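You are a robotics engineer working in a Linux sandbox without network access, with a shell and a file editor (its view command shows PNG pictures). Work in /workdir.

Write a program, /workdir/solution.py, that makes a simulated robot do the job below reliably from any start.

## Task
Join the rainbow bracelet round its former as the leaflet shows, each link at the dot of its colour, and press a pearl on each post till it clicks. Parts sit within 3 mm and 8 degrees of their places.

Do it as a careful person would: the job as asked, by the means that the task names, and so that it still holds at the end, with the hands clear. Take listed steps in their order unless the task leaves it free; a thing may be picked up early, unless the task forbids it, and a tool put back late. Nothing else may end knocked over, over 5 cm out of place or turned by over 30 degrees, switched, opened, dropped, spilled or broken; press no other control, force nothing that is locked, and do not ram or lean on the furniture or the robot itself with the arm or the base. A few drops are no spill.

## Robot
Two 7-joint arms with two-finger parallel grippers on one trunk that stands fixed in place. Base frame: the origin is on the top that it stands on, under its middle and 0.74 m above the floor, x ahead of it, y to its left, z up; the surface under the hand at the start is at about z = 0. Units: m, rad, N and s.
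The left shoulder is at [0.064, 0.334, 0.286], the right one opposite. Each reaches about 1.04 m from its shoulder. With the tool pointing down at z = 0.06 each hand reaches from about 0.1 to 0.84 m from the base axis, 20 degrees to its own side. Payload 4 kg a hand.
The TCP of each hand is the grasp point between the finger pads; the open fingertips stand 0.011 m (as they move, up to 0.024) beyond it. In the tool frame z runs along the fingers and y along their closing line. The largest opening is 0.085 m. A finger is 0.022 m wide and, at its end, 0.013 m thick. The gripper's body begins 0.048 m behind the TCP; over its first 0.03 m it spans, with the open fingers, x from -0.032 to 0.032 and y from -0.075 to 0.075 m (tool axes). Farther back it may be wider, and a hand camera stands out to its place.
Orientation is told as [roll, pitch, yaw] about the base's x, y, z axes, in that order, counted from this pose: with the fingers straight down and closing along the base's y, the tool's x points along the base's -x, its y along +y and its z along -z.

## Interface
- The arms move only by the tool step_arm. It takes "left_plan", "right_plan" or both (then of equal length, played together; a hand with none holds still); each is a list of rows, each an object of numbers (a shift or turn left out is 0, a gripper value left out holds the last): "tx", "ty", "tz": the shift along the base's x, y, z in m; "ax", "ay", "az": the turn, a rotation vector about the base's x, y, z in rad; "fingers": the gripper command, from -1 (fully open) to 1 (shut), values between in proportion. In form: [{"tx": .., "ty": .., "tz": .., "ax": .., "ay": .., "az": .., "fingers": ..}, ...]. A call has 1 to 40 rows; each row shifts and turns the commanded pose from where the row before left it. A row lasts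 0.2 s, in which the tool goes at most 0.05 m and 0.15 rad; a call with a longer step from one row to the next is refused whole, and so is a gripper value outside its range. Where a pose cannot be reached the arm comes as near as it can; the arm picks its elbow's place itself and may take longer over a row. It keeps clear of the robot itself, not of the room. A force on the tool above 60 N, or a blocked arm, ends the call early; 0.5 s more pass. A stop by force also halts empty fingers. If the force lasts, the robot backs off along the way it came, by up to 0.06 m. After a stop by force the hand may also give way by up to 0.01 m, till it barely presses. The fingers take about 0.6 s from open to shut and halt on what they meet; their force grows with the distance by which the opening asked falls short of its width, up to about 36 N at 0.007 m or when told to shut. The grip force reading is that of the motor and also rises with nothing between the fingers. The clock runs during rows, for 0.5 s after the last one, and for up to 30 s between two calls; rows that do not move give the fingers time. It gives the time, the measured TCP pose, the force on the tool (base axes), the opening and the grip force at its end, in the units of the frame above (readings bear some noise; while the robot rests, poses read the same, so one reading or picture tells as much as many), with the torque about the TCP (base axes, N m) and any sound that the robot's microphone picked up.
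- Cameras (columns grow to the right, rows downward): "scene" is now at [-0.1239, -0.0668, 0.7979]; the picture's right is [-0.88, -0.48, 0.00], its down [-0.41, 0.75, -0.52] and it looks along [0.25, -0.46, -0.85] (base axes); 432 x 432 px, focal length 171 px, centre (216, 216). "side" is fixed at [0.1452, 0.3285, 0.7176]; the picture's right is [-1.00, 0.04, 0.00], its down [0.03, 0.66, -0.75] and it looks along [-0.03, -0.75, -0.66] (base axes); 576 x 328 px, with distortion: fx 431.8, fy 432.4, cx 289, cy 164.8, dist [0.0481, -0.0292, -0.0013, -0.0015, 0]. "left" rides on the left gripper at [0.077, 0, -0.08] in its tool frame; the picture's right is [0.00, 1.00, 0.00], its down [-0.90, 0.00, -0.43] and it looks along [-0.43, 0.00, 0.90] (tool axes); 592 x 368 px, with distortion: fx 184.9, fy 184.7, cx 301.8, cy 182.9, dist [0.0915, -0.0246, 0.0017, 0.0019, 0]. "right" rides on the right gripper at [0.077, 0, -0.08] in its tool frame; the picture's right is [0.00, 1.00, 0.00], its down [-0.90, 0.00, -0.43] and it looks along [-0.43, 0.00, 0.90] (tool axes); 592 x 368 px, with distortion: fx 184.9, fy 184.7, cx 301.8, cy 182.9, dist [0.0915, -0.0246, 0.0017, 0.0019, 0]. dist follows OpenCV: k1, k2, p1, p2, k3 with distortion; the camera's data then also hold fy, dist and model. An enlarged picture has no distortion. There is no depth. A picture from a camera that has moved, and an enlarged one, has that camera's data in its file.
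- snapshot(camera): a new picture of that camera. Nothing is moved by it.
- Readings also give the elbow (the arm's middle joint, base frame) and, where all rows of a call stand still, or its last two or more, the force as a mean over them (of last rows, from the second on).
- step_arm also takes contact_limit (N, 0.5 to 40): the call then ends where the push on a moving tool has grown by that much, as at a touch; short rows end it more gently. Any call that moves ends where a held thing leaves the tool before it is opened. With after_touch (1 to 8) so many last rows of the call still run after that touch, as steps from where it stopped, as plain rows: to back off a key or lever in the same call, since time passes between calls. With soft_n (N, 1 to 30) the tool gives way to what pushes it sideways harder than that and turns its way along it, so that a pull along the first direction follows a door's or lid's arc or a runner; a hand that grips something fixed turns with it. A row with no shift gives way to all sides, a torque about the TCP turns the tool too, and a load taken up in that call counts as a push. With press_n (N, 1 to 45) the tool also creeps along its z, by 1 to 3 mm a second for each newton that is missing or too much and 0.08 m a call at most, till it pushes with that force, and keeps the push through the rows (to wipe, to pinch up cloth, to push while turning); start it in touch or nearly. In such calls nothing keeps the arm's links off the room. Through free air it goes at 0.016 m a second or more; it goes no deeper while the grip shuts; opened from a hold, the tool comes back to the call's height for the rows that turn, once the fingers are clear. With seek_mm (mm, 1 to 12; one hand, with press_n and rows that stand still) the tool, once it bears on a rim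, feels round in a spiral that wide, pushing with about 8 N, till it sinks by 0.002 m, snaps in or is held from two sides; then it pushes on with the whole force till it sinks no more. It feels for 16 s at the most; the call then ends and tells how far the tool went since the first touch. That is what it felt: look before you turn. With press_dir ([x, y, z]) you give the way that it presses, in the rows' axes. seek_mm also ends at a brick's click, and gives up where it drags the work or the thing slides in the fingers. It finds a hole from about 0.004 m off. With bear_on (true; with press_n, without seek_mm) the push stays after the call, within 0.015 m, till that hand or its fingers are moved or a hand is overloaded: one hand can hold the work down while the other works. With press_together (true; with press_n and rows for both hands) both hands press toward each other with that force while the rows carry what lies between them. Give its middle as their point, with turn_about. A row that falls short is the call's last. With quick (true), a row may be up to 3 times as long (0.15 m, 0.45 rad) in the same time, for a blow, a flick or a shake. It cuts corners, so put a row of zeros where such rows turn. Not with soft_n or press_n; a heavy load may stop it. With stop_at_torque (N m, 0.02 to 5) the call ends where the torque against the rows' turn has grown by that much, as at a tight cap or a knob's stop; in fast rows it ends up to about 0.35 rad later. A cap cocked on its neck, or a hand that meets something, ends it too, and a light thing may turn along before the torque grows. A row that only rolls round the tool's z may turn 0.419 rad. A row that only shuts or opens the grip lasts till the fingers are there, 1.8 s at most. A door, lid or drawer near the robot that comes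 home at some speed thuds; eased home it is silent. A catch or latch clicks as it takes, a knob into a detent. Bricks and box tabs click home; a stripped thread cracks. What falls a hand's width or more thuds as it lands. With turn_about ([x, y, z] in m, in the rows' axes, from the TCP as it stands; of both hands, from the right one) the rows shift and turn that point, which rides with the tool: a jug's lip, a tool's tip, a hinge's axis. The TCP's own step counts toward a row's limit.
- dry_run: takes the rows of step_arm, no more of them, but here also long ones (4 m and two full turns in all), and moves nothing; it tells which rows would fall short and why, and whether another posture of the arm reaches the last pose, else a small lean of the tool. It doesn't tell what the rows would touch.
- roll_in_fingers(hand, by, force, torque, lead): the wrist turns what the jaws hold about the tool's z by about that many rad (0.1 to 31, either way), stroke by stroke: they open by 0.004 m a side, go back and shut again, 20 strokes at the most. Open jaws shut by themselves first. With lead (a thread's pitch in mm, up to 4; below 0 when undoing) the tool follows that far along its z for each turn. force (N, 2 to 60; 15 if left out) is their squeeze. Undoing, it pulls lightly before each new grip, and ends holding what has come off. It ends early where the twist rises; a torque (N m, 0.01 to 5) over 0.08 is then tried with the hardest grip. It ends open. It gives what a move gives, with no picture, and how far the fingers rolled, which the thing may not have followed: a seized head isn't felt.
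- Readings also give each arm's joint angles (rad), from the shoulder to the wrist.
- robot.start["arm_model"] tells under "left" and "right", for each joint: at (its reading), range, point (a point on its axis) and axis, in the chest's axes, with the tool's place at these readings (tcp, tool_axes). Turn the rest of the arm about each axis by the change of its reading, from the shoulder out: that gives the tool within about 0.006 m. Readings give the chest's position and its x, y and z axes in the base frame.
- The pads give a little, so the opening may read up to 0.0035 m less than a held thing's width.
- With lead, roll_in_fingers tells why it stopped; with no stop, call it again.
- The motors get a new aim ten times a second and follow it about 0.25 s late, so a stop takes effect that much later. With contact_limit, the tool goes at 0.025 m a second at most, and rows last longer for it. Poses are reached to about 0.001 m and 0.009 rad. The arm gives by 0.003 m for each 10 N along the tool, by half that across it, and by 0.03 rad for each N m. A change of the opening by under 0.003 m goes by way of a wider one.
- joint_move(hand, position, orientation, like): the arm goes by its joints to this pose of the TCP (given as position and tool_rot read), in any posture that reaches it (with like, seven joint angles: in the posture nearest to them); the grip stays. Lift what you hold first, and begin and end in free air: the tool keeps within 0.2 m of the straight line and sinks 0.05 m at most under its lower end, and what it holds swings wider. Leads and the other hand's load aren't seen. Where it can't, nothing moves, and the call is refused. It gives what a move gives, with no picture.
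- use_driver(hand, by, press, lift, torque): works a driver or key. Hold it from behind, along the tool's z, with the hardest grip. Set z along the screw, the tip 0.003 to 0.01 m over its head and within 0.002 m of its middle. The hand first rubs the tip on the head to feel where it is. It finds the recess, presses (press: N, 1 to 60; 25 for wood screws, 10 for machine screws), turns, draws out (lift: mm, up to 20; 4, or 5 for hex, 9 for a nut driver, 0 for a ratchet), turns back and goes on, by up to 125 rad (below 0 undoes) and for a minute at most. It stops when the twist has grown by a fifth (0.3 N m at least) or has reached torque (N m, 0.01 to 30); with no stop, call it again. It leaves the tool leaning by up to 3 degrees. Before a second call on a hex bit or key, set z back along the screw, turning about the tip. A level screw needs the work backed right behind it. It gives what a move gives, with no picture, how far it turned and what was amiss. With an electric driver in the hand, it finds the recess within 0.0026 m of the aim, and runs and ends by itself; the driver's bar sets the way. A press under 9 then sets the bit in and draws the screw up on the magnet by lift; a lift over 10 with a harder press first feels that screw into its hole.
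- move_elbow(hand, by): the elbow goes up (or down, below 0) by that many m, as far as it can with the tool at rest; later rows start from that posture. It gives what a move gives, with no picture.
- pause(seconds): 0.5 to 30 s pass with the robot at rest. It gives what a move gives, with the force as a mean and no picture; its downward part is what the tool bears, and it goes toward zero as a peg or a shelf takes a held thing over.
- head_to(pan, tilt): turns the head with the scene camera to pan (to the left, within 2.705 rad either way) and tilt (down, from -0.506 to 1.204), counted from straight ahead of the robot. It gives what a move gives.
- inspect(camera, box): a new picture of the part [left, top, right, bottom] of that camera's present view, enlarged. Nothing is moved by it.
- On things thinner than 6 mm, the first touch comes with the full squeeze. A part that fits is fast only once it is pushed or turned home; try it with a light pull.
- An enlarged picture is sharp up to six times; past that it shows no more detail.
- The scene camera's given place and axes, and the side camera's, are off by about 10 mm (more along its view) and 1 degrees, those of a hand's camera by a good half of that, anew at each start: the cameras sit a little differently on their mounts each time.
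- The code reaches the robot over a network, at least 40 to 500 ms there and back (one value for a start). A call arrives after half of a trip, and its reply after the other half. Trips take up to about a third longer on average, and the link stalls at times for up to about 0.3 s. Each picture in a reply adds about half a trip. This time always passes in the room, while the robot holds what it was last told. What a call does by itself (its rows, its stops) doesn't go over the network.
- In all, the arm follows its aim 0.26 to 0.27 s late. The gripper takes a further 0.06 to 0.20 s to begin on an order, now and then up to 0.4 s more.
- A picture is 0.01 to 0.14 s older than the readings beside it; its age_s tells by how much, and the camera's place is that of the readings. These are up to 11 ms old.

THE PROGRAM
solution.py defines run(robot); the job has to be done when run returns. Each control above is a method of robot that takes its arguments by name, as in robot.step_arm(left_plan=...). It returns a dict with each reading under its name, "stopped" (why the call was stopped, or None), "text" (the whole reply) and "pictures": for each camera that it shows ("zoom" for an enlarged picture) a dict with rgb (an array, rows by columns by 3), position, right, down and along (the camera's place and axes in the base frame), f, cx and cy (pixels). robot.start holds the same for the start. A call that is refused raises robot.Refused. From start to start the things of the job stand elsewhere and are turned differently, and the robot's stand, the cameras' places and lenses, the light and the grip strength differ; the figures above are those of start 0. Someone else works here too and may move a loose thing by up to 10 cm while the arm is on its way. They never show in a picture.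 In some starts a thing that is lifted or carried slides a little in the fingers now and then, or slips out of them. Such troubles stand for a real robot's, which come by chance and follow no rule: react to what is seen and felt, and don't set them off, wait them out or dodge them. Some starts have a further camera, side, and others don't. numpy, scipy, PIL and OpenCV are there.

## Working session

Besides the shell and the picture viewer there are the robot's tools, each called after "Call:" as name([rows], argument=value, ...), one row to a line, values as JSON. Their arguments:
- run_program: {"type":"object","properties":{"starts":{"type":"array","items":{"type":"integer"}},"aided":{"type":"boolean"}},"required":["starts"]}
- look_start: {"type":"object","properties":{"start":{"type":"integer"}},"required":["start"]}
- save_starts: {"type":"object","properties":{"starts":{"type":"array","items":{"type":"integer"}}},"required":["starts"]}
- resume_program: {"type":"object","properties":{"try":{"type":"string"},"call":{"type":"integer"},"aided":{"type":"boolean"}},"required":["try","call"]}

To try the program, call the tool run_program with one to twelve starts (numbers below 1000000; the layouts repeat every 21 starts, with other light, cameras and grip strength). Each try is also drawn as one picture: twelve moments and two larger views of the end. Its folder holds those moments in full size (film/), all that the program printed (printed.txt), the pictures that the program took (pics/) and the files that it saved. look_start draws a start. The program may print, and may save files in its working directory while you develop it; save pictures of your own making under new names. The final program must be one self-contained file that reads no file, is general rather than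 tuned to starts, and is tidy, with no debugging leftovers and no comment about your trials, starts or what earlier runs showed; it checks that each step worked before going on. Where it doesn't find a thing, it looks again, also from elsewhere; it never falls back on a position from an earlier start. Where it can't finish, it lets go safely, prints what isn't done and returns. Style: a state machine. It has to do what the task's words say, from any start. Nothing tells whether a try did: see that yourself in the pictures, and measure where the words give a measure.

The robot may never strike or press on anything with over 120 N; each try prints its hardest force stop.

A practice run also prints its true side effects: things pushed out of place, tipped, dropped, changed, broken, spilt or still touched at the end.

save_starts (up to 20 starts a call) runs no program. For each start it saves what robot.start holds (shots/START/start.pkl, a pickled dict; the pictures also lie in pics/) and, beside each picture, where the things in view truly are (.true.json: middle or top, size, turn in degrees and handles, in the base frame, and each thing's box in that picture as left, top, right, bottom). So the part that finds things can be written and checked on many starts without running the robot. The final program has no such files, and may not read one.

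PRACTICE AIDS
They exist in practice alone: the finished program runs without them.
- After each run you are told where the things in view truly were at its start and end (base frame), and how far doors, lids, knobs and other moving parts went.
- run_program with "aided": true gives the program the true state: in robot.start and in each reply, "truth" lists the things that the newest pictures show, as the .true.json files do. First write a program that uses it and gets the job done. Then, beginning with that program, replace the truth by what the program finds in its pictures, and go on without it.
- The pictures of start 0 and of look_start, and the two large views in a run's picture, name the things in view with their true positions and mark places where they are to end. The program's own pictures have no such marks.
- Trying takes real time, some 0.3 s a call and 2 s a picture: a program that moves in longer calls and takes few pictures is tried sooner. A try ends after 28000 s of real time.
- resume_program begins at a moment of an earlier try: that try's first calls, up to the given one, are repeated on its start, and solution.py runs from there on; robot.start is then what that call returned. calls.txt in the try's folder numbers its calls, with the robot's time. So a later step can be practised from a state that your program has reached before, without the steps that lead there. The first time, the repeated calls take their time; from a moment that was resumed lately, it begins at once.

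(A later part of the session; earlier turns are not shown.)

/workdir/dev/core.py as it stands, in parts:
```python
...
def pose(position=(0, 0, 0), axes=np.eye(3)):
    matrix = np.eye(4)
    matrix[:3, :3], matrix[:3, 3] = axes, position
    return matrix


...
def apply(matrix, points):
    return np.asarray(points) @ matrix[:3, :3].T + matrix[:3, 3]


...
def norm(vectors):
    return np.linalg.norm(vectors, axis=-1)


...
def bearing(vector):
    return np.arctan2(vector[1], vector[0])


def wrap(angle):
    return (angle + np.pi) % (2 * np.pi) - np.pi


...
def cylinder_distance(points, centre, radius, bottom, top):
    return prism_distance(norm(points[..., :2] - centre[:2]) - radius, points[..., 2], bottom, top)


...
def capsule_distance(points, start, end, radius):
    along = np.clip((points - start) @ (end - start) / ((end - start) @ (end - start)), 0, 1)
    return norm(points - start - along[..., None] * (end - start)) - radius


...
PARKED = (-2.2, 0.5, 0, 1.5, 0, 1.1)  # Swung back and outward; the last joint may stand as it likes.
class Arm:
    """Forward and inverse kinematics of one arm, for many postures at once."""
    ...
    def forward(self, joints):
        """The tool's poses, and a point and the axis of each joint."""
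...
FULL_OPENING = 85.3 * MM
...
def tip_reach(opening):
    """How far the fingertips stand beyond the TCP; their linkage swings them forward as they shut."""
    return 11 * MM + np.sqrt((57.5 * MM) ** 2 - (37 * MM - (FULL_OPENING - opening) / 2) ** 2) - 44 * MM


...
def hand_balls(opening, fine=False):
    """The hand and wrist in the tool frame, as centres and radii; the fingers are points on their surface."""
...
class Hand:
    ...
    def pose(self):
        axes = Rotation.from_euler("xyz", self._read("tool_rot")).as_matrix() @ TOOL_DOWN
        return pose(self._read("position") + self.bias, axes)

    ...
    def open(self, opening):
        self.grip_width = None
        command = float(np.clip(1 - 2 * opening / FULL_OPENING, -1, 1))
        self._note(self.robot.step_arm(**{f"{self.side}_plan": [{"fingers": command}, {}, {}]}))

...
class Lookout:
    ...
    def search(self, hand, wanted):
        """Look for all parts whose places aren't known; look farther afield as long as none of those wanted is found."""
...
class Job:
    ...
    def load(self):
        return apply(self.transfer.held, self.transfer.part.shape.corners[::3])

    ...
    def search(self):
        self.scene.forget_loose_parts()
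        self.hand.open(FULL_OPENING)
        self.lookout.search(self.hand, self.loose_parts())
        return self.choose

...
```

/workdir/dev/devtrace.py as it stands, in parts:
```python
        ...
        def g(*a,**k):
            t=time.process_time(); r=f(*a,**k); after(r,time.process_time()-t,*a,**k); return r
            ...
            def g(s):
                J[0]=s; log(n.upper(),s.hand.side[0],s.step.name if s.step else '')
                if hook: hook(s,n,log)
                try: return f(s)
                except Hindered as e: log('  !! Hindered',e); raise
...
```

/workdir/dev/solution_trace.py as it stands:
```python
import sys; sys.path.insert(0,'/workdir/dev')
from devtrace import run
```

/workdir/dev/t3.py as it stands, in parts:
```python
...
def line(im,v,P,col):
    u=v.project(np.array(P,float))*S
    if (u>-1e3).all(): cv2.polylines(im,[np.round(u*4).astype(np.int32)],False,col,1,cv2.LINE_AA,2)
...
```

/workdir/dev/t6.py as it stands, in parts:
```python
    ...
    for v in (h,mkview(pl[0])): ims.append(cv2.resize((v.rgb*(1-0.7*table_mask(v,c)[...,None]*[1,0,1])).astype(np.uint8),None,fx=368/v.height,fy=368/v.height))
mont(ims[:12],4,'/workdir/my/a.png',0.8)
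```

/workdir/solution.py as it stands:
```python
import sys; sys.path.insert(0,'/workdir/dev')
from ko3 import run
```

Call:
run_program(starts=[23,24,25,26,28,34,35,37], aided=true)

```text
start 23: the program ran to its end; ended at 310 s after 263 calls; force stops 0; side effects: none; picture: runs/023_start23/film.png
truly, at the start (base frame, m): bracelet link middle [0.223, -0.39, 0.011], turned 15.0 degrees; bracelet link middle [0.014, -0.135, 0.015], turned 44.0 degrees; bracelet link middle [0.042, -0.094, 0.011], turned -135.0 degrees; bracelet link middle [0.301, -0.371, 0.015], turned 55.0 degrees; bracelet link middle [0.417, -0.41, 0.011], turned 50.0 degrees; pearl cap middle [0.112, -0.084, 0.011], turned -37.0 degrees; pearl cap middle [0.152, -0.114, 0.011], turned -37.0 degrees; pearl cap middle [0.192, -0.144, 0.011], turned -37.0 degrees; pearl cap middle [0.232, -0.174, 0.011], turned -37.0 degrees; pearl cap middle [0.272, -0.204, 0.011], turned -37.0 degrees; pearl cap middle [0.312, -0.234, 0.011], turned -37.0 degrees; rainbow bracelet leaflet middle [0.408, -0.038, 0.133], turned -56.0 degrees
truly, at the end (base frame, m): bracelet link middle [0.223, -0.39, 0.011], turned 15.0 degrees; bracelet link middle [0.014, -0.135, 0.015], turned 44.0 degrees; bracelet link middle [0.042, -0.094, 0.011], turned -135.0 degrees; bracelet link middle [0.301, -0.371, 0.015], turned 55.0 degrees; bracelet link middle [0.417, -0.41, 0.011], turned 50.0 degrees; pearl cap middle [0.112, -0.084, 0.011], turned -37.0 degrees; pearl cap middle [0.152, -0.114, 0.011], turned -37.0 degrees; pearl cap middle [0.192, -0.144, 0.011], turned -37.0 degrees; pearl cap middle [0.232, -0.174, 0.011], turned -37.0 degrees; pearl cap middle [0.272, -0.204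, 0.011], turned -37.0 degrees; pearl cap middle [0.312, -0.234, 0.011], turned -37.0 degrees; starter link middle [0.179, -0.245, 0.027], turned 45.0 degrees; felt pearl pad middle [0.212, -0.159, 0.003], turned -37.0 degrees; rainbow bracelet leaflet middle [0.408, -0.038, 0.133], turned -56.0 degrees

start 24: the program ran to its end; ended at 357 s after 263 calls; force stops 0; side effects: none; picture: runs/023_start24/film.png
truly, at the start (base frame, m): bracelet link middle [0.211, -0.408, 0.011], turned 15.0 degrees; bracelet link middle [0.119, -0.146, 0.015], turned 66.0 degrees; bracelet link middle [0.043, -0.14, 0.011], turned -118.0 degrees; bracelet link middle [0.306, -0.4, 0.015], turned 73.0 degrees; bracelet link middle [0.251, -0.506, 0.011], turned 85.0 degrees; pearl cap middle [0.14, -0.048, 0.011], turned -49.0 degrees; pearl cap middle [0.173, -0.085, 0.011], turned -49.0 degrees; pearl cap middle [0.206, -0.123, 0.011], turned -49.0 degrees; pearl cap middle [0.239, -0.161, 0.011], turned -49.0 degrees; pearl cap middle [0.272, -0.198, 0.011], turned -49.0 degrees; pearl cap middle [0.305, -0.236, 0.011], turned -49.0 degrees; rainbow bracelet leaflet middle [0.428, -0.116, 0.133], turned -42.0 degrees; felt pearl pad middle [0.222, -0.142, 0.003], turned -49.0 degrees
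truly, at the end (base frame, m): bracelet link middle [0.211, -0.408, 0.011], turned 15.0 degrees; bracelet link middle [0.119, -0.146, 0.015], turned 66.0 degrees; bracelet link middle [0.043, -0.14, 0.011], turned -118.0 degrees; bracelet link middle [0.306, -0.4, 0.015], turned 73.0 degrees; bracelet link middle [0.251, -0.506, 0.011], turned 85.0 degrees; pearl cap middle [0.14, -0.048, 0.011], turned -49.0 degrees; pearl cap middle [0.173, -0.085, 0.011], turned -49.0 degrees; pearl cap middle [0.206, -0.123, 0.011], turned -49.0 degrees; pearl cap middle [0.239, -0.161, 0.011], turned -49.0 degrees; pearl cap middle [0.272, -0.198, 0.011], turned -49.0 degrees; pearl cap middle [0.305, -0.236, 0.011], turned -49.0 degrees; starter link middle [0.179, -0.245, 0.027], turned 45.0 degrees; felt pearl pad middle [0.222, -0.142, 0.003], turned -49.0 degrees; rainbow bracelet leaflet middle [0.428, -0.116, 0.133], turned -42.0 degrees

start 25: the program ran to its end; ended at 248 s after 254 calls; force stops 0; side effects: none; picture: runs/023_start25/film.png
truly, at the start (base frame, m): bracelet link middle [0.186, -0.41, 0.011], turned 17.0 degrees; bracelet link middle [0.1, -0.077, 0.015], turned 50.0 degrees; bracelet link middle [0.038, -0.086, 0.011], turned -148.0 degrees; bracelet link middle [0.237, -0.349, 0.015], turned 85.0 degrees; bracelet link middle [0.273, -0.482, 0.011], turned 57.0 degrees; pearl cap middle [0.201, -0.157, 0.011], turned -49.0 degrees; pearl cap middle [0.233, -0.195, 0.011], turned -49.0 degrees; pearl cap middle [0.266, -0.232, 0.011], turned -49.0 degrees; pearl cap middle [0.299, -0.27, 0.011], turned -49.0 degrees; pearl cap middle [0.331, -0.308, 0.011], turned -49.0 degrees; pearl cap middle [0.364, -0.346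, 0.011], turned -49.0 degrees; rainbow bracelet leaflet middle [0.328, 0.002, 0.133], turned -51.0 degrees; felt pearl pad middle [0.282, -0.251, 0.003], turned -49.0 degrees
truly, at the end (base frame, m): bracelet link middle [0.186, -0.41, 0.011], turned 17.0 degrees; bracelet link middle [0.1, -0.077, 0.015], turned 50.0 degrees; bracelet link middle [0.038, -0.086, 0.011], turned -148.0 degrees; bracelet link middle [0.237, -0.349, 0.015], turned 85.0 degrees; bracelet link middle [0.273, -0.482, 0.011], turned 57.0 degrees; pearl cap middle [0.201, -0.157, 0.011], turned -49.0 degrees; pearl cap middle [0.233, -0.195, 0.011], turned -49.0 degrees; pearl cap middle [0.266, -0.232, 0.011], turned -49.0 degrees; pearl cap middle [0.299, -0.27, 0.011], turned -49.0 degrees; pearl cap middle [0.331, -0.308, 0.011], turned -49.0 degrees; pearl cap middle [0.364, -0.346, 0.011], turned -49.0 degrees; starter link middle [0.179, -0.245, 0.027], turned 45.0 degrees; felt pearl pad middle [0.282, -0.251, 0.003], turned -49.0 degrees; rainbow bracelet leaflet middle [0.328, 0.002, 0.133], turned -51.0 degrees

start 26: the program ran to its end; ended at 302 s after 273 calls; force stops 0; side effects: none; picture: runs/023_start26/film.png
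truly, at the start (base frame, m): bracelet link middle [0.159, -0.392, 0.011], turned 13.0 degrees; bracelet link middle [0.015, -0.136, 0.015], turned 51.0 degrees; bracelet link middle [0.02, -0.219, 0.011], turned -134.0 degrees; bracelet link middle [0.334, -0.333, 0.015], turned 73.0 degrees; bracelet link middle [0.306, -0.415, 0.011], turned 87.0 degrees; pearl cap middle [0.204, -0.115, 0.011], turned -39.0 degrees; pearl cap middle [0.243, -0.147, 0.011], turned -39.0 degrees; pearl cap middle [0.282, -0.178, 0.011], turned -39.0 degrees; pearl cap middle [0.321, -0.21, 0.011], turned -39.0 degrees; pearl cap middle [0.359, -0.241, 0.011], turned -39.0 degrees; pearl cap middle [0.398, -0.273, 0.011], turned -39.0 degrees; rainbow bracelet leaflet middle [0.324, 0.041, 0.133], turned -41.0 degrees; felt pearl pad middle [0.301, -0.194, 0.003], turned -39.0 degrees; starter link middle [0.179, -0.245, 0.027], turned 45.0 degrees
truly, at the end (base frame, m): bracelet link middle [0.159, -0.392, 0.011], turned 13.0 degrees; bracelet link middle [0.015, -0.136, 0.015], turned 51.0 degrees; bracelet link middle [0.02, -0.219, 0.011], turned -134.0 degrees; bracelet link middle [0.334, -0.333, 0.015], turned 73.0 degrees; bracelet link middle [0.306, -0.415, 0.011], turned 87.0 degrees; pearl cap middle [0.204, -0.115, 0.011], turned -39.0 degrees; pearl cap middle [0.243, -0.147, 0.011], turned -39.0 degrees; pearl cap middle [0.282, -0.178, 0.011], turned -39.0 degrees; pearl cap middle [0.321, -0.21, 0.011], turned -39.0 degrees; pearl cap middle [0.359, -0.241, 0.011], turned -39.0 degrees; pearl cap middle [0.398, -0.273, 0.011], turned -39.0 degrees; starter link middle [0.179, -0.245, 0.027], turned 45.0 degrees; felt pearl pad middle [0.301, -0.194, 0.003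], turned -39.0 degrees; rainbow bracelet leaflet middle [0.324, 0.041, 0.133], turned -41.0 degrees

start 28: the program ran to its end; ended at 279 s after 263 calls; force stops 0; side effects: none; picture: runs/023_start28/film.png
truly, at the start (base frame, m): bracelet link middle [0.185, -0.427, 0.011], turned 55.0 degrees; bracelet link middle [0.085, -0.111, 0.015], turned 73.0 degrees; bracelet link middle [0.033, -0.195, 0.011], turned -141.0 degrees; bracelet link middle [0.253, -0.339, 0.015], turned 79.0 degrees; bracelet link middle [0.316, -0.373, 0.011], turned 65.0 degrees; pearl cap middle [0.216, -0.143, 0.011], turned -46.0 degrees; pearl cap middle [0.25, -0.179, 0.011], turned -46.0 degrees; pearl cap middle [0.285, -0.215, 0.011], turned -46.0 degrees; pearl cap middle [0.32, -0.251, 0.011], turned -46.0 degrees; pearl cap middle [0.355, -0.287, 0.011], turned -46.0 degrees; pearl cap middle [0.389, -0.323, 0.011], turned -46.0 degrees; rainbow bracelet leaflet middle [0.38, -0.023, 0.133], turned -44.0 degrees; masking tape roll middle [0.757, -0.233, 0.012], turned -45.0 degrees; felt pearl pad middle [0.303, -0.233, 0.003], turned -46.0 degrees; starter link middle [0.179, -0.245, 0.027], turned 45.0 degrees; sealed paste pot middle [0.813, -0.318, 0.042], turned -45.0 degrees
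truly, at the end (base frame, m): bracelet link middle [0.185, -0.427, 0.011], turned 55.0 degrees; bracelet link middle [0.085, -0.111, 0.015], turned 73.0 degrees; bracelet link middle [0.033, -0.195, 0.011], turned -141.0 degrees; bracelet link middle [0.253, -0.339, 0.015], turned 79.0 degrees; bracelet link middle [0.316, -0.373, 0.011], turned 65.0 degrees; pearl cap middle [0.216, -0.143, 0.011], turned -46.0 degrees; pearl cap middle [0.25, -0.179, 0.011], turned -46.0 degrees; pearl cap middle [0.285, -0.215, 0.011], turned -46.0 degrees; pearl cap middle [0.32, -0.251, 0.011], turned -46.0 degrees; pearl cap middle [0.355, -0.287, 0.011], turned -46.0 degrees; pearl cap middle [0.389, -0.323, 0.011], turned -46.0 degrees; starter link middle [0.179, -0.245, 0.027], turned 45.0 degrees; felt pearl pad middle [0.303, -0.233, 0.003], turned -46.0 degrees; rainbow bracelet leaflet middle [0.38, -0.023, 0.133], turned -44.0 degrees

start 34: the program ran to its end; ended at 301 s after 250 calls; force stops 0; side effects: none; picture: runs/023_start34/film.png
truly, at the start (base frame, m): bracelet link middle [0.177, -0.437, 0.011], turned 47.0 degrees; bracelet link middle [0.054, -0.183, 0.015], turned 34.0 degrees; bracelet link middle [0.03, -0.106, 0.011], turned -102.0 degrees; bracelet link middle [0.314, -0.344, 0.015], turned 103.0 degrees; bracelet link middle [0.383, -0.454, 0.011], turned 76.0 degrees; pearl cap middle [0.082, -0.064, 0.011], turned -37.0 degrees; pearl cap middle [0.122, -0.094, 0.011], turned -37.0 degrees; pearl cap middle [0.162, -0.124, 0.011], turned -37.0 degrees; pearl cap middle [0.202, -0.154, 0.011], turned -37.0 degrees; pearl cap middle [0.242, -0.184, 0.011], turned -37.0 degrees; pearl cap middle [0.282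, -0.214, 0.011], turned -37.0 degrees; rainbow bracelet leaflet middle [0.406, -0.028, 0.133], turned -48.0 degrees
truly, at the end (base frame, m): bracelet link middle [0.177, -0.437, 0.011], turned 47.0 degrees; bracelet link middle [0.054, -0.183, 0.015], turned 34.0 degrees; bracelet link middle [0.03, -0.106, 0.011], turned -102.0 degrees; bracelet link middle [0.314, -0.344, 0.015], turned 103.0 degrees; bracelet link middle [0.383, -0.454, 0.011], turned 76.0 degrees; pearl cap middle [0.082, -0.064, 0.011], turned -37.0 degrees; pearl cap middle [0.122, -0.094, 0.011], turned -37.0 degrees; pearl cap middle [0.162, -0.124, 0.011], turned -37.0 degrees; pearl cap middle [0.202, -0.154, 0.011], turned -37.0 degrees; pearl cap middle [0.242, -0.184, 0.011], turned -37.0 degrees; pearl cap middle [0.282, -0.214, 0.011], turned -37.0 degrees; starter link middle [0.179, -0.245, 0.027], turned 45.0 degrees; felt pearl pad middle [0.182, -0.139, 0.003], turned -37.0 degrees; rainbow bracelet leaflet middle [0.406, -0.028, 0.133], turned -48.0 degrees

start 35: the program ran to its end; ended at 308 s after 272 calls; force stops 0; side effects: none; picture: runs/023_start35/film.png
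truly, at the start (base frame, m): bracelet link middle [0.276, -0.33, 0.011], turned 20.0 degrees; bracelet link middle [0.061, -0.095, 0.015], turned 66.0 degrees; bracelet link middle [0.004, -0.123, 0.011], turned -147.0 degrees; bracelet link middle [0.147, -0.387, 0.015], turned 101.0 degrees; bracelet link middle [0.312, -0.481, 0.011], turned 64.0 degrees; pearl cap middle [0.175, -0.036, 0.011], turned -53.0 degrees; pearl cap middle [0.205, -0.076, 0.011], turned -53.0 degrees; pearl cap middle [0.234, -0.116, 0.011], turned -53.0 degrees; pearl cap middle [0.264, -0.156, 0.011], turned -53.0 degrees; pearl cap middle [0.294, -0.196, 0.011], turned -53.0 degrees; pearl cap middle [0.324, -0.237, 0.011], turned -53.0 degrees; rainbow bracelet leaflet middle [0.336, 0.038, 0.133], turned -48.0 degrees; felt pearl pad middle [0.249, -0.136, 0.003], turned -53.0 degrees; starter link middle [0.179, -0.245, 0.027], turned 45.0 degrees
truly, at the end (base frame, m): bracelet link middle [0.276, -0.33, 0.011], turned 20.0 degrees; bracelet link middle [0.061, -0.095, 0.015], turned 66.0 degrees; bracelet link middle [0.004, -0.123, 0.011], turned -147.0 degrees; bracelet link middle [0.147, -0.387, 0.015], turned 101.0 degrees; bracelet link middle [0.312, -0.481, 0.011], turned 64.0 degrees; pearl cap middle [0.175, -0.036, 0.011], turned -53.0 degrees; pearl cap middle [0.205, -0.076, 0.011], turned -53.0 degrees; pearl cap middle [0.234, -0.116, 0.011], turned -53.0 degrees; pearl cap middle [0.264, -0.156, 0.011], turned -53.0 degrees; pearl cap middle [0.294, -0.196, 0.011], turned -53.0 degrees; pearl cap middle [0.324, -0.237, 0.011], turned -53.0 degrees; starter link middle [0.179, -0.245, 0.027], turned 45.0 degrees; felt pearl pad middle [0.249, -0.136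, 0.003], turned -53.0 degrees

start 37: the program ran to its end; ended at 293 s after 262 calls; force stops 0; side effects: none; picture: runs/023_start37/film.png
truly, at the start (base frame, m): bracelet link middle [0.245, -0.377, 0.011], turned 32.0 degrees; bracelet link middle [0.072, -0.116, 0.015], turned 64.0 degrees; bracelet link middle [0.004, -0.224, 0.011], turned -159.0 degrees; bracelet link middle [0.352, -0.363, 0.015], turned 87.0 degrees; bracelet link middle [0.323, -0.458, 0.011], turned 25.0 degrees; pearl cap middle [0.162, -0.084, 0.011], turned -49.0 degrees; pearl cap middle [0.195, -0.121, 0.011], turned -49.0 degrees; pearl cap middle [0.227, -0.159, 0.011], turned -49.0 degrees; pearl cap middle [0.26, -0.197, 0.011], turned -49.0 degrees; pearl cap middle [0.293, -0.235, 0.011], turned -49.0 degrees; pearl cap middle [0.325, -0.273, 0.011], turned -49.0 degrees; rainbow bracelet leaflet middle [0.445, -0.148, 0.133], turned -48.0 degrees; felt pearl pad middle [0.244, -0.178, 0.003], turned -49.0 degrees
truly, at the end (base frame, m): bracelet link middle [0.245, -0.377, 0.011], turned 32.0 degrees; bracelet link middle [0.072, -0.116, 0.015], turned 64.0 degrees; bracelet link middle [0.004, -0.224, 0.011], turned -159.0 degrees; bracelet link middle [0.352, -0.363, 0.015], turned 87.0 degrees; bracelet link middle [0.323, -0.458, 0.011], turned 25.0 degrees; pearl cap middle [0.162, -0.084, 0.011], turned -49.0 degrees; pearl cap middle [0.195, -0.121, 0.011], turned -49.0 degrees; pearl cap middle [0.227, -0.159, 0.011], turned -49.0 degrees; pearl cap middle [0.26, -0.197, 0.011], turned -49.0 degrees; pearl cap middle [0.293, -0.235, 0.011], turned -49.0 degrees; pearl cap middle [0.325, -0.273, 0.011], turned -49.0 degrees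; starter link middle [0.179, -0.245, 0.027], turned 45.0 degrees; felt pearl pad middle [0.244, -0.178, 0.003], turned -49.0 degrees; rainbow bracelet leaflet middle [0.445, -0.148, 0.133], turned -48.0 degrees
```

```bash
cd /workdir; cp dev/solution_trace.py solution.py; cd dev; cat > t9.py <<'EOF'
from core import *
import pickle,re,collections,glob
O=[o for f in sorted(glob.glob('/workdir/runs/023_start*/ko.pkl')) for o in pickle.load(open(f,'rb'))]
foot=np.array([0.064,-0.334,0])
for o in O:
    m=re.search(r'\(row \d+: ([^;)]*)',o['text']); o['why']=re.sub(r'[\d.]+','N',m.group(1)) if m else ''
print(len(O),collections.Counter((o['why'],o['k']<4) for o in O))
B=[o for o in O if 'body' in o['why'] and 3<o['k']<41]
pickle.dump(O,open('ko_all.pkl','wb'))
print(B[0]['text'])
G=collections.defaultdict(list)
for o in B:
    c,r=hand_balls(round(o['opening'],3)); T=o['ok'].copy(); T[:3,3]=(o['ok'][:3,3]+o['bad'][:3,3])/2
    P=apply(T,c); g=cylinder_distance(P,foot,0.047,0,0.3)-r; k=g.argmin()
    G['finger' if r[k]==0 else f"r{r[k]*1e3:.0f} z{c[k,2]*1e3:.0f}" if r[k]!=0.015 else 'r15'].append(g[k]*1e3)
for k,v in G.items(): print(k,len(v),np.round(np.percentile(v,[0,10,50,90,100]),1))
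EOF
python3 t9.py
```

```text
1428 Counter({("the arm would meet the robot's body", False): 1083, ('the arm would meet the other arm', False): 108, ('joint N at its end (N is at the shoulder', True): 104, ('', False): 58, ('joint N at its end (N is at the shoulder', False): 57, ('joint N, N at its end (N is at the shoulder', False): 10, ('joint N, N at its end (N is at the shoulder', True): 7, ("the arm would meet the robot's body", True): 1})
left hand would fall short: row 22, 23, 24, 25, 26, 27, 28, 29, 30, 31, 32, 33, 34, 35, 36, 37, 38, 39, 40 (row 22: the arm would meet the robot's body; short by 0.004 m and 0.0 rad; no clear posture reaches the last pose from here)
r54 z-88 88 [-3.   2.2  4.9  8.3 14.1]
r24 z-60 284 [-11.4  -3.9   3.    9.5  77.7]
finger 536 [-13.5  -1.5   3.9   5.8  47.1]
r48 z-253 5 [ 0.6  1.8  4.4 11.1 12.2]
r15 47 [ 7.7  8.4 10.7 12.9 13.6]
r22 z-90 93 [-11.5  -6.2  -1.2   3.4   6.2]
r25 z-145 18 [ 1.4  1.8  2.7 10.7 18.6]
r48 z-199 2 [0.9 1.2 2.6 4.  4.3]
r48 z-226 3 [0.5 1.2 4.1 8.4 9.5]
r48 z-172 3 [14.  14.  14.  15.3 15.6]
r48 z-145 3 [11.9 12.  12.4 15.3 16. ]
r62 z-310 1 [5.3 5.3 5.3 5.3 5.3]
```

```bash
cd /workdir/dev; cat > t10.py <<'EOF'
from core import *
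import pickle,re,collections,glob
O=pickle.load(open('ko_all.pkl','rb')); foot=np.array([0.064,-0.334,0])
B=[o for o in O if 'body' in o['why'] and 3<o['k']<41]
T=np.array([o['ok'] for o in B]); T[:,:3,3]=[(o['ok'][:3,3]+o['bad'][:3,3])/2 for o in B]; W=np.array([o['opening'] for o in B])
def phys(w):
    reach=tip_reach(w); th=0.8*(1-w/FULL_OPENING)-0.119; cy,cz=0.0306+0.0317*np.cos(th),-0.0835+0.0317*np.sin(th)
    H=[('tip',x*0.011,w/2+y,reach,0) for x in(-1,1) for y in (0,0.008)]+[('pad',x*0.011,w/2+y,reach-0.0375,0) for x in(-1,1) for y in (0,0.013)]
    H+=[('padb',x*0.011,w/2+0.013,reach-0.019,0) for x in(-1,1)]
    H+=[('foll',x*0.0135,w/2+0.0255,reach-0.051,0.005) for x in (-1,1)]+[('spring',x*0.0195,w/2+0.0075,reach-0.0445,0.005) for x in (-1,1)]
    H+=[('coup',x*0.011,cy,cz,0.006) for x in (-1,1)]
    H+=[('base',x*0.02,0.025,-0.078,0.015) for x in (-1,1)]+[('base2',0,0,-0.115,0.043),('cam',0.08,0,-0.09,0.022),('vis',0.055,0.028,-0.145,0.025)]+[('wrist',0,0,z,0.048) for z in np.linspace(-0.145,-0.28,6)]
    H+=[(n,x,-y,z,r) for n,x,y,z,r in H]
    return [h[0] for h in H],np.array([h[1:] for h in H])
G=collections.defaultdict(list)
for o,t,w in zip(B,T,W):
    n,b=phys(w); P=apply(t,b[:,:3]); g=norm(P[:,:2]-foot[:2])-b[:,3]-0.046+10*(P[:,2]>0.32); k=g.argmin(); o['g']=g[k]*1e3; o['n']=n[k]; o['P']=P[k]-foot
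    G[n[k]].append(g[k]*1e3)
for k,v in G.items(): print(k,len(v),np.round(np.percentile(v,[0,2,10,50,90,98,100]),1))
import matplotlib; matplotlib.use('Agg'); import matplotlib.pyplot as plt
fig,ax=plt.subplots(2,3,figsize=(15,9))
for n in G:
    S=[o for o in B if o['n']==n]
    for a,f in zip(ax.ravel(),[lambda o:o['P'][2]*1e3,lambda o:np.degrees(bearing(o['P'])),lambda o:o['opening']*1e3+np.random.rand()*3,lambda o:np.degrees(wrap(o['yaw']-o['az'])),lambda o:np.degrees(o['lean']),lambda o:o['k']]): a.plot([f(o) for o in S],[o['g'] for o in S],'.',label=n,ms=4); a.set_ylim(-15,30)
for a,t in zip(ax.ravel(),'z az open yaw-az lean k'.split()): a.set_title(t)
ax[0,0].legend(); plt.tight_layout(); plt.savefig('/workdir/my/a.png',dpi=80)
EOF
python3 t10.py
```

```text
base 19 [ 8.5  9.2 11.1 13.7 21.2 22.6 22.7]
coup 253 [-14.3 -10.5  -4.8   2.3  10.5  14.   78.1]
wrist 42 [-0.6 -0.5  3.5 14.6 19.3 20.8 22.3]
tip 495 [-12.4  -5.5   0.7   6.4   8.8  10.5  52.6]
foll 142 [ 0.5  1.4  3.8 10.5 14.  15.3 16. ]
spring 13 [ 6.   6.1  6.5 15.1 18.4 20.4 21. ]
cam 98 [-10.5  -7.4  -4.8   0.    5.1   6.8   7.9]
base2 3 [20.2 20.4 20.8 23.1 23.4 23.4 23.4]
padb 2 [ 8.6  8.6  9.  10.8 12.5 12.9 12.9]
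vis 16 [ 2.4  2.4  2.7  3.5  7.1 16.4 19.6]Traceback (most recent call last):
  File "/workdir/dev/t10.py", line 20, in <module>
    import matplotlib; matplotlib.use('Agg'); import matplotlib.pyplot as plt
    ^^^^^^^^^^^^^^^^^
ModuleNotFoundError: No module named 'matplotlib'
```

```bash
cd /workdir/dev; cat > plot.py <<'EOF'
import numpy as np,cv2
COL=[(0,0,255),(0,160,0),(255,0,0),(0,160,255),(200,0,200),(160,160,0),(0,0,0),(128,128,128),(0,80,160),(160,80,80)]
def scatter(panels,path='/workdir/my/a.png',cols=3,W=420,H=300):
    ims=[]
    for title,series,yl in panels:
        im=np.full((H,W,3),255,np.uint8); xs=np.concatenate([np.asarray(s[1],float) for s in series]); x0,x1=xs.min(),xs.max()+1e-9
        X=lambda x:int(30+(x-x0)/(x1-x0)*(W-40)); Y=lambda y:int(H-20-(np.clip(y,*yl)-yl[0])/(yl[1]-yl[0])*(H-35))
        for y in np.linspace(*yl,5): cv2.line(im,(30,Y(y)),(W,Y(y)),(220,)*3); cv2.putText(im,f'{y:.0f}',(0,Y(y)),0,0.35,(0,0,0))
        for x in np.linspace(x0,x1,6): cv2.putText(im,f'{x:.0f}',(X(x)-10,H-5),0,0.35,(0,0,0))
        for k,(n,x,y) in enumerate(series):
            for a,b in zip(x,y): cv2.circle(im,(X(a),Y(b)),2,COL[k%10],-1)
            if not ims: cv2.putText(im,n,(W-50,25+12*k),0,0.4,COL[k%10])
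        cv2.putText(im,title,(40,12),0,0.45,(0,0,0)); ims.append(im)
    while len(ims)%cols: ims.append(np.full((H,W,3),255,np.uint8))
    cv2.imwrite(path,np.vstack([np.hstack(ims[k:k+cols]) for k in range(0,len(ims),cols)]))
EOF
python3 - <<'EOF'
s=open('t10.py').read(); s=s[:s.index('import matplotlib')]
s+='''from plot import scatter
F=dict(z=lambda o:o['P'][2]*1e3,az=lambda o:np.degrees(bearing(o['P'])),op=lambda o:o['opening']*1e3+np.random.rand()*3,yaw=lambda o:np.degrees(wrap(o['yaw']-o['az'])),lean=lambda o:np.degrees(o['lean']),side=lambda o:(o['side']=='left')+np.random.rand()*.5)
scatter([(t,[(n,[f(o) for o in B if o['n']==n],[o['g'] for o in B if o['n']==n]) for n in ('tip','coup','foll','wrist','cam','base','vis','spring')],(-15,25)) for t,f in F.items()])
'''
open('t10.py','w').write(s)
EOF
python3 t10.py >/dev/null
```

```text
(no output)
```

View /workdir/my/a.png

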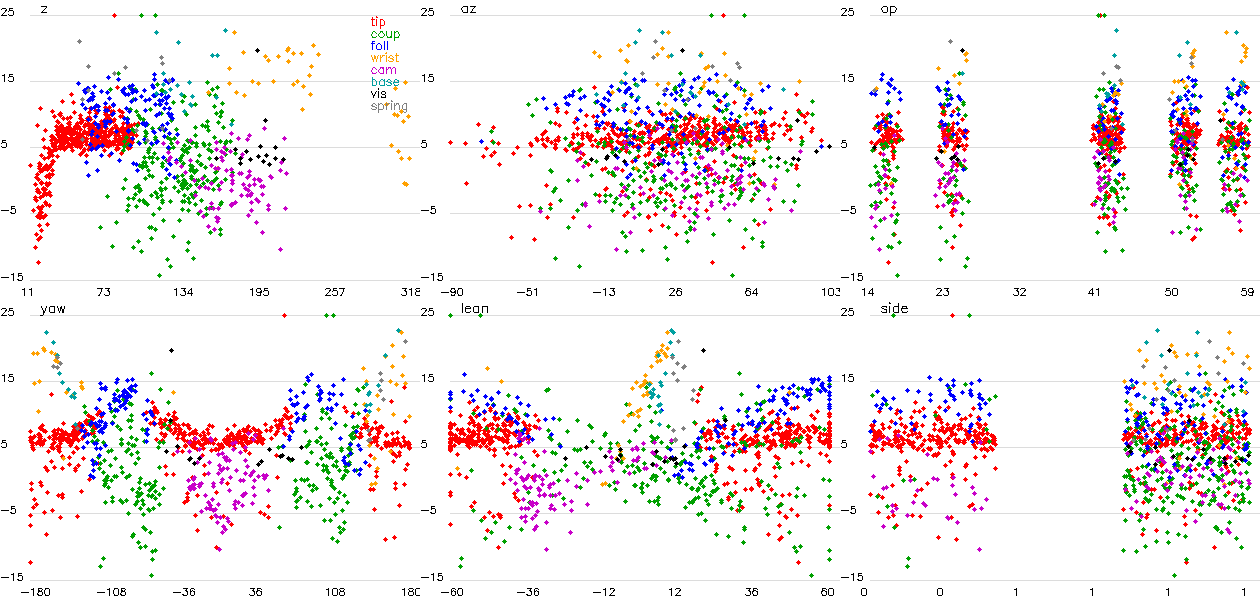

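```bash
cd /workdir/dev; cat > t11.py <<'EOF'
from core import *
import pickle,re,collections,glob
O=pickle.load(open('ko_all.pkl','rb')); foot=np.array([0.064,-0.334,0])*1e3
B=[o for o in O if 'body' in o['why'] and 3<o['k']<41]
T=np.array([o['ok'] for o in B]); T[:,:3,3]=[(o['ok'][:3,3]+o['bad'][:3,3])/2*1e3 for o in B]; W=np.array([o['opening'] for o in B]); RE=tip_reach(W)*1e3; W=W*1e3
# finger-fixed balls (x,y-w/2,z-reach,r), half-moving, fixed
F0=np.array([[10,7,-2,6],[10,10,-20,6],[10,16,-40,12],[10,22,-50,10]],float)
H0=np.array([[5,32,-60,24]],float)
X0=np.array([[0,0,-88,54],[0,0,-115,50],[80,10,-90,18],[55,28,-145,25],[0,0,-145,60],[0,0,-280,55],[0,0,-310,62]],float)
x0=np.r_[F0.ravel(),H0.ravel(),X0.ravel(),46,0.25]
def balls(x):
    F=x[:16].reshape(-1,4); H=x[16:20].reshape(-1,4); X=x[20:48].reshape(-1,4); n=len(W); L=[]
    for b in F:
        for sx in (1,-1): L.append(np.c_[np.full(n,sx*b[0]),W/2+b[1],RE+b[2],np.full(n,b[3])])
    for b in H:
        for sx in (1,-1): L.append(np.c_[np.full(n,sx*b[0]),W*x[49]+b[1],np.full(n,b[2]),np.full(n,b[3])])
    for b in list(X)+[X[4]+(X[5]-X[4])*t for t in (.25,.5,.75)]: L.append(np.tile(b,(n,1)))
    A=np.stack(L,1); return np.concatenate([A,A*[1,-1,1,1]],1)
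def gaps(x):
    A=balls(x); P=A[...,:3]@T[:,:3,:3].transpose(0,2,1)+T[:,None,:3,3]
    return capsule_distance(P,foot+[0,0,x[48]],foot+[0,0,286],46)-A[...,3]
def res(x): return np.r_[gaps(x).min(1),(x-x0)*np.r_[np.full(49,0.03),3]]
x=least_squares(res,x0,loss='soft_l1').x
g=gaps(x); m=g.min(1); print(np.round(np.percentile(m,[0,1,5,25,50,75,95,99,100]),1))
print(np.round(x[:48].reshape(-1,4),1),x[48:]); k=g.argmin(1)%(g.shape[1]//2)
for j in np.unique(k): print(j,(k==j).sum(),np.round(np.percentile(m[k==j],[0,10,50,90,100]),1))
for o,mm,kk in zip(B,m,k):
    if mm>6: print(o['side'],kk,round(mm),[round(np.degrees(o[a])) for a in('az','yaw','lean')],round(o['z']*1e3),o['k'])
EOF
python3 t11.py
```

```text
[-7.4 -4.5 -2.4 -0.8  0.   0.8  2.1  3.3 85.3]
[[   5.9    6.2   -5.7   14.4]
 [  10.    10.   -20.     6. ]
 [  -0.    30.1  -41.7   14.6]
 [  10.1   22.2  -49.9   10.2]
 [   7.4   26.1  -45.9   19.3]
 [  -9.5   -0.   -88.5   51.4]
 [  -0.    -0.  -115.    50. ]
 [  85.1    6.6 -102.7   18.4]
 [  52.6   29.8 -143.8   28.8]
 [  -4.8   18.  -125.4   47.4]
 [   3.9   -7.1 -279.    46.3]
 [  -0.     0.  -310.    62. ]] [50.17904619  0.27943024]
0 258 [-5.7 -1.5  0.1  1.7 43.4]
1 266 [-7.4 -1.8 -0.1  1.5  3.8]
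4 161 [-3.  -1.4  0.1  1.7 85.3]
5 98 [-3.2 -1.9 -0.3  1.7  3.2]
8 4 [-1.  -0.7  0.   0.3  0.4]
9 3 [-0.4 -0.3 -0.2  1.1  1.4]
10 65 [-6.2 -2.6  0.1  1.7  2.6]
12 67 [-5.  -1.5  0.   1.8  2. ]
13 18 [-2.2 -0.9  0.   1.  14.4]
14 142 [-2.6 -1.4  0.   1.2 14.9]
17 1 [-6.5 -6.5 -6.5 -6.5 -6.5]
right 0 43 [50, 111, -60] 81 37
right 4 39 [32, 133, -50] 57 34
right 4 85 [24, 132, -60] 55 28
left 14 7 [-3, 301, 19] 97 22
left 14 15 [10, 306, 31] 30 10
left 13 14 [-10, 305, 20] 77 16
```

```bash
cd /workdir/dev; cat > t12.py <<'EOF'
from core import *
import pickle,re,collections,glob
O=pickle.load(open('ko_all.pkl','rb')); foot=np.array([0.064,-0.334,0])*1e3
st=pickle.load(open('/workdir/shots/2/start.pkl','rb')); ch=pose(st['chest position'],np.array(st['chest axes']).T)
A_={s:Arm(st['arm_model'][s],ch) for s in('left','right')}
B=[o for o in O if ('body' in o['why'] or 'other' in o['why']) and 3<o['k']<41]
isb=np.array(['body' in o['why'] for o in B])
T=np.array([o['ok'] for o in B]); T[:,:3,3]=[(o['ok'][:3,3]+o['bad'][:3,3])/2*1e3 for o in B]; W=np.array([o['opening'] for o in B]); RE=tip_reach(W)*1e3; W=W*1e3
print(collections.Counter(o['side'] for o,b in zip(B,isb) if not b))
pk=A_['right'].forward(np.array([[*PARKED,0]]))[1][0]*1e3; print(np.round(pk))
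F0=np.array([[6,6,-6,14],[0,28,-42,16]],float)
H0=np.array([[5,26,-50,20]],float)
X0=np.array([[0,0,-88,54],[85,0,-102,20],[53,30,-144,29],[0,0,-130,58],[0,0,-280,55],[0,0,-310,62]],float)
x0=np.r_[F0.ravel(),H0.ravel(),X0.ravel(),50,0.25,66,62,0,0,0]
fix=np.zeros(len(x0),bool); fix[[4,12,13,17,24,25,28,29,32,33,34]]=True
def balls(x):
    F=x[:8].reshape(-1,4); H=x[8:12].reshape(-1,4); X=x[12:36].reshape(-1,4); n=len(W); L=[]
    for b in F:
        for sx in (1,-1): L.append(np.c_[np.full(n,sx*b[0]),W/2+b[1],RE+b[2],np.full(n,b[3])])
    for b in H:
        for sx in (1,-1): L.append(np.c_[np.full(n,sx*b[0]),W*x[37]+b[1],np.full(n,b[2]),np.full(n,b[3])])
    for b in list(X)+[X[3]+(X[4]-X[3])*t for t in (.2,.4,.6,.8)]: L.append(np.tile(b,(n,1)))
    A=np.stack(L,1); return np.concatenate([A,A*[1,-1,1,1]],1)
left=np.array([o['side']=='left' for o in B])
def gaps(x):
    A=balls(x); P=A[...,:3]@T[:,:3,:3].transpose(0,2,1)+T[:,None,:3,3]
    body=capsule_distance(P,foot+[0,0,x[36]],foot+[0,0,160],46)-A[...,3]
    col=capsule_distance(P,foot+[0,0,160],foot+[0,0,286],46)-A[...,3]
    oth=np.minimum(norm(P-pk[1]-x[40:43])-x[38],capsule_distance(P,pk[1]+x[40:43],pk[3],x[39]))-A[...,3]+1e3*~left[:,None]
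    return np.minimum(body,col),oth
def res(x):
    x=np.where(fix,x0,x); a,b=(g.min(1) for g in gaps(x)); return np.r_[np.minimum(a,b),(x-x0)*np.r_[np.full(37,0.03),3,np.full(5,0.03)]]
x=np.where(fix,x0,least_squares(res,x0,loss='soft_l1').x)
a,b=gaps(x); g=np.minimum(a,b); m=g.min(1)
for s in (isb,~isb): print(np.round(np.percentile(m[s],[0,1,5,25,50,75,95,99,100]),1),(a.min(1)<b.min(1))[s].mean())
print(np.round(x[:36].reshape(-1,4),1),np.round(x[36:],2)); k=g.argmin(1)%(g.shape[1]//2)
for j in np.unique(k): print(j,(k==j).sum(),(~isb)[k==j].sum(),np.round(np.percentile(m[k==j],[0,10,50,90,100]),1))
for o,mm,kk in zip(B,m,k):
    if mm>6: print(o['side'],o['why'][-9:],kk,round(mm),[round(np.degrees(o[a])) for a in('az','yaw','lean')],round(o['z']*1e3),o['k'],np.round(o['joints'],1))
EOF
python3 t12.py
```

```text
Counter({'left': 108})
[[  60. -330.  158.]
 [  56. -327.  286.]
 [  -9. -405.  470.]
 [ -63. -490.  655.]
 [-169. -647.  568.]
 [-226. -725.  524.]
 [-230. -731.  357.]]
[-7.5 -5.3 -2.8 -0.9  0.   1.   2.3  3.4 85.3] 1.0
[-16.2 -13.3  -5.7  -2.4  -0.3   2.2   8.6  12.7  14.6] 0.9814814814814815
[[   6.     6.2   -5.8   14.5]
 [   0.    30.2  -41.7   14.5]
 [   5.1   25.8  -49.9   19.8]
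 [   0.     0.   -88.4   58.8]
 [  74.5    0.  -106.1   30.2]
 [  51.5   28.8 -147.    29.8]
 [   0.     0.  -126.8   64.4]
 [   0.     0.  -279.1   38.7]
 [   0.     0.  -310.    66.9]] [ 50.13   0.25  52.13  45.17  -9.65  -4.73 -30.87]
0 261 0 [-5.8 -1.6  0.2  1.7 43.4]
1 270 0 [-7.5 -1.7 -0.1  1.5  3.7]
2 260 3 [-3.2 -1.6 -0.   1.7 85.3]
6 48 1 [-6.7 -4.  -0.   3.   3.5]
7 66 2 [-6.  -2.   0.1  1.6  2.6]
8 28 13 [-3.3 -1.8  0.1  1.6 14.4]
9 233 65 [-6.1 -3.1  0.   2.8 16.2]
11 14 14 [-16.2 -12.1   0.   10.7  12.8]
12 2 1 [-5.5 -4.5 -0.8  3.   4. ]
13 5 5 [-2.6 -2.6  1.1  8.   8.4]
14 4 4 [-6.  -5.7 -2.1  1.   1.2]
left other arm 11 9 [-10, 187, -20] 40 24 [ 1.4  1.2  0.   0.5  0.1  1.5 -1.9]
right ot's body 0 43 [50, 111, -60] 81 37 [ 1.9  0.6  0.5  2.4  0.2  0.9 -2.7]
right ot's body 2 39 [32, 133, -50] 57 34 [ 1.9  0.6  0.5  2.4  0.2  0.9 -2.7]
right ot's body 2 85 [24, 132, -60] 55 28 [ 1.9  0.6  0.5  2.4  0.2  0.9 -2.7]
left other arm 9 8 [-1, 223, -6] 49 20 [ 1.4  1.1  0.   0.6  0.   1.5 -2.3]
left other arm 9 6 [-4, 178, -2] 28 22 [ 1.3  1.  -0.   0.9 -0.   1.3 -1.3]
left other arm 11 11 [69, 288, -39] 43 24 [ 1.2  1.1 -0.2  0.7 -0.   1.8  2.7]
left other arm 9 7 [51, 283, -28] 28 22 [ 1.2  1.1 -0.2  0.7 -0.   1.8  2.7]
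left other arm 13 8 [11, 221, -13] 95 25 [ 1.4  1.1 -0.   0.6  0.   1.4 -1.8]
left other arm 9 15 [3, 200, -10] 67 23 [ 1.4  1.1 -0.   0.6  0.   1.4 -1.8]
left other arm 9 9 [15, 221, -8] 59 24 [ 1.4  1.1 -0.   0.6  0.   1.4 -1.8]
left other arm 9 7 [-1, 218, -3] 33 23 [ 1.4  1.1 -0.   0.6  0.   1.4 -1.8]
left ot's body 9 16 [10, 306, 31] 30 10 [ 1.6  0.8  0.4  1.5 -0.7  0.5 -2.6]
left ot's body 8 14 [-10, 305, 20] 77 16 [ 1.6  0.8  0.4  1.5 -0.7  0.5 -2.6]
left other arm 11 13 [26, 248, -8] 40 23 [ 1.4  0.9  0.2  1.  -0.2  1.2 -2.6]
left other arm 11 11 [-2, 145, -7] 45 21 [ 1.4  1.2  0.   0.5 -0.   1.5 -0.6]
left other arm 13 7 [-5, 154, -13] 92 24 [ 1.4  1.2  0.   0.5 -0.   1.5 -0.6]
left other arm 9 7 [-21, 105, -12] 50 21 [ 1.4  1.1 -0.   0.7 -0.1  1.1  0.4]
```

```bash
cd /workdir/dev; python3 - <<'EOF'
import pickle,re,collections
O=pickle.load(open('ko_all.pkl','rb'))
B=[o for o in O if ('body' in o['why']) and 3<o['k']<41]
print(collections.Counter(re.search(r'short by ([\d.]+) m and ([\d.]+)',o['text']).groups() for o in B).most_common(12))
EOF
grep -A3 REFUSED ../runs/021_start33/log.txt | head -12 | cut -c1-420; grep -B8 -A6 "release.*fell\|Hindered the arm fell\|blocked" ../runs/021_start35/log.txt | cut -c1-200 | head -60
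```

```text
[(('0.004', '0.0'), 557), (('0.005', '0.0'), 265), (('0.003', '0.0'), 261)]
 183.1 c86   REFUSED joint_move it found no way there; nothing moved
 183.1 c86      from [-1.934, 0.97, -0.518, 2.066, 0.147, 1.237, 2.684] to [-0.6, 0.954, -0.522, 2.186, 0.235, 1.168, 2.686] open 0.0407 (97.4 -445.1 92.3 | -179.9 -60.2 82.1) (138.0 -335.0 92.7 | 180.0 -59.8 164.7)
 183.1 c86      dry 15 right hand would fall short: row 8, 9, 10, 11, 12, 13, 14, 15 (row 8: the arm would meet the robot's body; short by 0.007 m and 0.105 rad; no clear posture reaches the last pose from here)
 185.9 c87   !! Hindered the arm fell short
--
 260.3 c136   REFUSED joint_move it found no way there; nothing moved
 260.3 c136      from [-0.62, 0.766, 0.014, 1.998, -0.175, 1.241, -0.033] to [-0.249, 0.711, -0.038, 2.304, -0.023, 1.0, -0.036] open 0.041 (231.7 -393.2 97.0 | -177.4 49.8 -44.5) (137.4 -334.8 94.8 | 180.0 50.1 -15.3)
 260.3 c136      dry 6 right hand would fall short: row 6 (row 6: the arm would meet the robot's body; short by 0.01 m and 0.052 rad; no clear posture reaches the last pose from here; it does with the tool turned by [-0.332, -0.297, 0.279] rad about the base axes)
 262.7 c137   !! Hindered the arm fell short
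--
 346.7 c188   REFUSED joint_move it found no way there; nothing moved
 346.7 c188      from [-0.513, 0.735, -0.031, 2.166, 0.162, 1.115, 0.021] to [-0.249, 0.71, -0.038, 2.305, -0.023, 1.0, -0.037] open 0.041 (149.9 -423.3 94.3 | 179.8 50.0 -18.4) (137.4 -334.8 94.8 | 180.0 50.0 -15.3)
 186.9 c85   gripped 40.9
 189.2 c86 CARRY l yellow link
 200.8 c89   REFUSED joint_move it found no way there; nothing moved
 200.8 c89      from [1.332, 0.663, 0.005, 1.738, -0.351, 0.386, 1.166] to [1.484, 0.638, 0.029, 2.033, -0.265, -0.407, 0.134] open 0.0409 (161.3 -246.1 99.4 | -168.1 -19.4 -127.7) (162.1 -290.3 144.8
 200.8 c89      dry 10 every row is in reach
 204.1 c91   REFUSED joint_move it found no way there; nothing moved
 204.1 c91      from [1.14, 0.703, -0.468, 2.025, -0.677, -0.562, 0.709] to [1.477, 0.76, 0.019, 2.046, -0.212, -0.541, 0.074] open 0.0409 (162.6 -290.1 144.6 | -179.8 -50.3 -75.1) (162.1 -290.3 94.8 
 204.1 c91      dry 2 left hand would fall short: row 1, 2 (row 1: the arm would meet the robot's body; short by 0.008 m and 0.0 rad; another posture of the arm reaches the last pose)
 207.0 c92   !! Hindered the arm fell short
 207.0 c92 RECOVER l yellow link
 208.2 c93 LET_GO l yellow link
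 219.8 c97   feel 4.0 reached False off [ 0.1 -0.2 35.9] [-0.3 -0.1  0. ] F [-0.2  0.1 -0.1] open 40.9
 221.3 c98 RECOVER l yellow link
 225.0 c100 INSPECT_CLOSELY l yellow link
 243.3 c109   ring re 0.2/-0.5 bl 0.5/0.1 [25, 26] 0.74 0.80 0.5s
--
 267.2 c128   again (216.0 -386.4 0.0 | 0.2 0.1 -74.9) was (216.3 -386.4 -0.0 | 0.1 -0.2 -75.2) v38 [0.83]
 267.2 c128 PICK l yellow link
 271.1 c129   feel 4.0 reached True off [ 0.8  0.3 -0.6] [-0.  -0.1  0.2] F [-0.3  0.1  0.8] open 53.2
 272.8 c130   gripped 40.9
 275.3 c131 CARRY l yellow link
 278.7 c133   REFUSED joint_move it found no way there; nothing moved
 278.7 c133      from [1.354, 0.77, -0.003, 1.925, -0.105, -0.424, 0.066] to [1.477, 0.759, 0.02, 2.044, -0.213, -0.535, 0.075] open 0.0409 (213.1 -317.1 105.3 | -179.7 -49.9 -75.1) (162.1 -290.3 94.8
 278.7 c133      dry 2 every row is in reach
 280.2 c134   !! Hindered the arm fell short
 280.2 c134 RECOVER l yellow link
 281.4 c135 LET_GO l yellow link
 292.9 c139   feel 4.0 reached False off [ 0.4 -0.2 36. ] [-0.3 -0.1  0. ] F [-0.7 -0.5  0.4] open 40.9
 294.4 c140 RECOVER l yellow link
 298.1 c142 INSPECT_CLOSELY l yellow link
 316.7 c151   ring re 0.3/-0.9 bl 0.6/-0.1 [39, 40] 0.77 0.83 0.6s
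--
 354.9 c178   in fingers moved [0.2 0.1 0.1] [-0.4  0.1 -0. ] open 40.8 v53 [0.76]
 354.9 c178 SET_DOWN l yellow link
 360.6 c179   feel 4.0 reached False off [ 1.3 -0.4 12.3] [-0.  -0.  -0.3] F [ 0.1  0.8 -0.4] open 40.8
 362.7 c180 ALIGN l yellow link
 363.9 c182   in fingers moved [-0.  0. -0.] [-0.  0. -0.] open 40.8 v54 [0.76]
 363.9 c182 SET_DOWN l yellow link
 369.4 c183   feel 4.0 reached False off [0.1 0.3 4. ] [-0.4 -0.2  0.2] F [-0.2 -0.9  0.7] open 40.8
 369.4 c183 RELEASE l yellow link
 372.7 c185   !! Hindered the arm fell short
 372.7 c185 RECOVER l yellow link
 375.2 c187   !! Hindered the arm fell short
 375.2 c187 RECOVER l yellow link
 377.7 c189 INSPECT_CLOSELY l yellow link
 379.4 c191     < joint_move stopped: stopped (left hand): the arm was blocked (hand on the robot's body); the commanded pose is now the measured one
 381.3 c191   !! Hindered stopped (left hand): the arm was blocked (hand on the robot's body); the commanded pose is now the measured one
 381.3 c191 RECOVER l yellow link
 383.6 c193 INSPECT_CLOSELY l yellow link
 384.9 c195     < joint_move stopped: stopped (left hand): the arm was blocked (arm near the robot's body); the commanded pose is now the measured one
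 386.7 c195   !! Hindered stopped (left hand): the arm was blocked (arm near the robot's body); the commanded pose is now the measured one
 386.7 c195 RECOVER l yellow link
 389.0 c197 INSPECT_CLOSELY l yellow link
 405.0 c205   ring re 0.5/-0.5 bl 0.6/0.1 ye 0.5/0.1 [55, 56] 0.72 0.71 0.68 0.7s
 405.0 c205 CHOOSE l yellow link
 405.0 c205 SEARCH l orange link
 411.7 c210   identify orange (274.3 -331.4 0.0 | 0.1 -0.2 19.6) True v58 [0.78 0.50]
```

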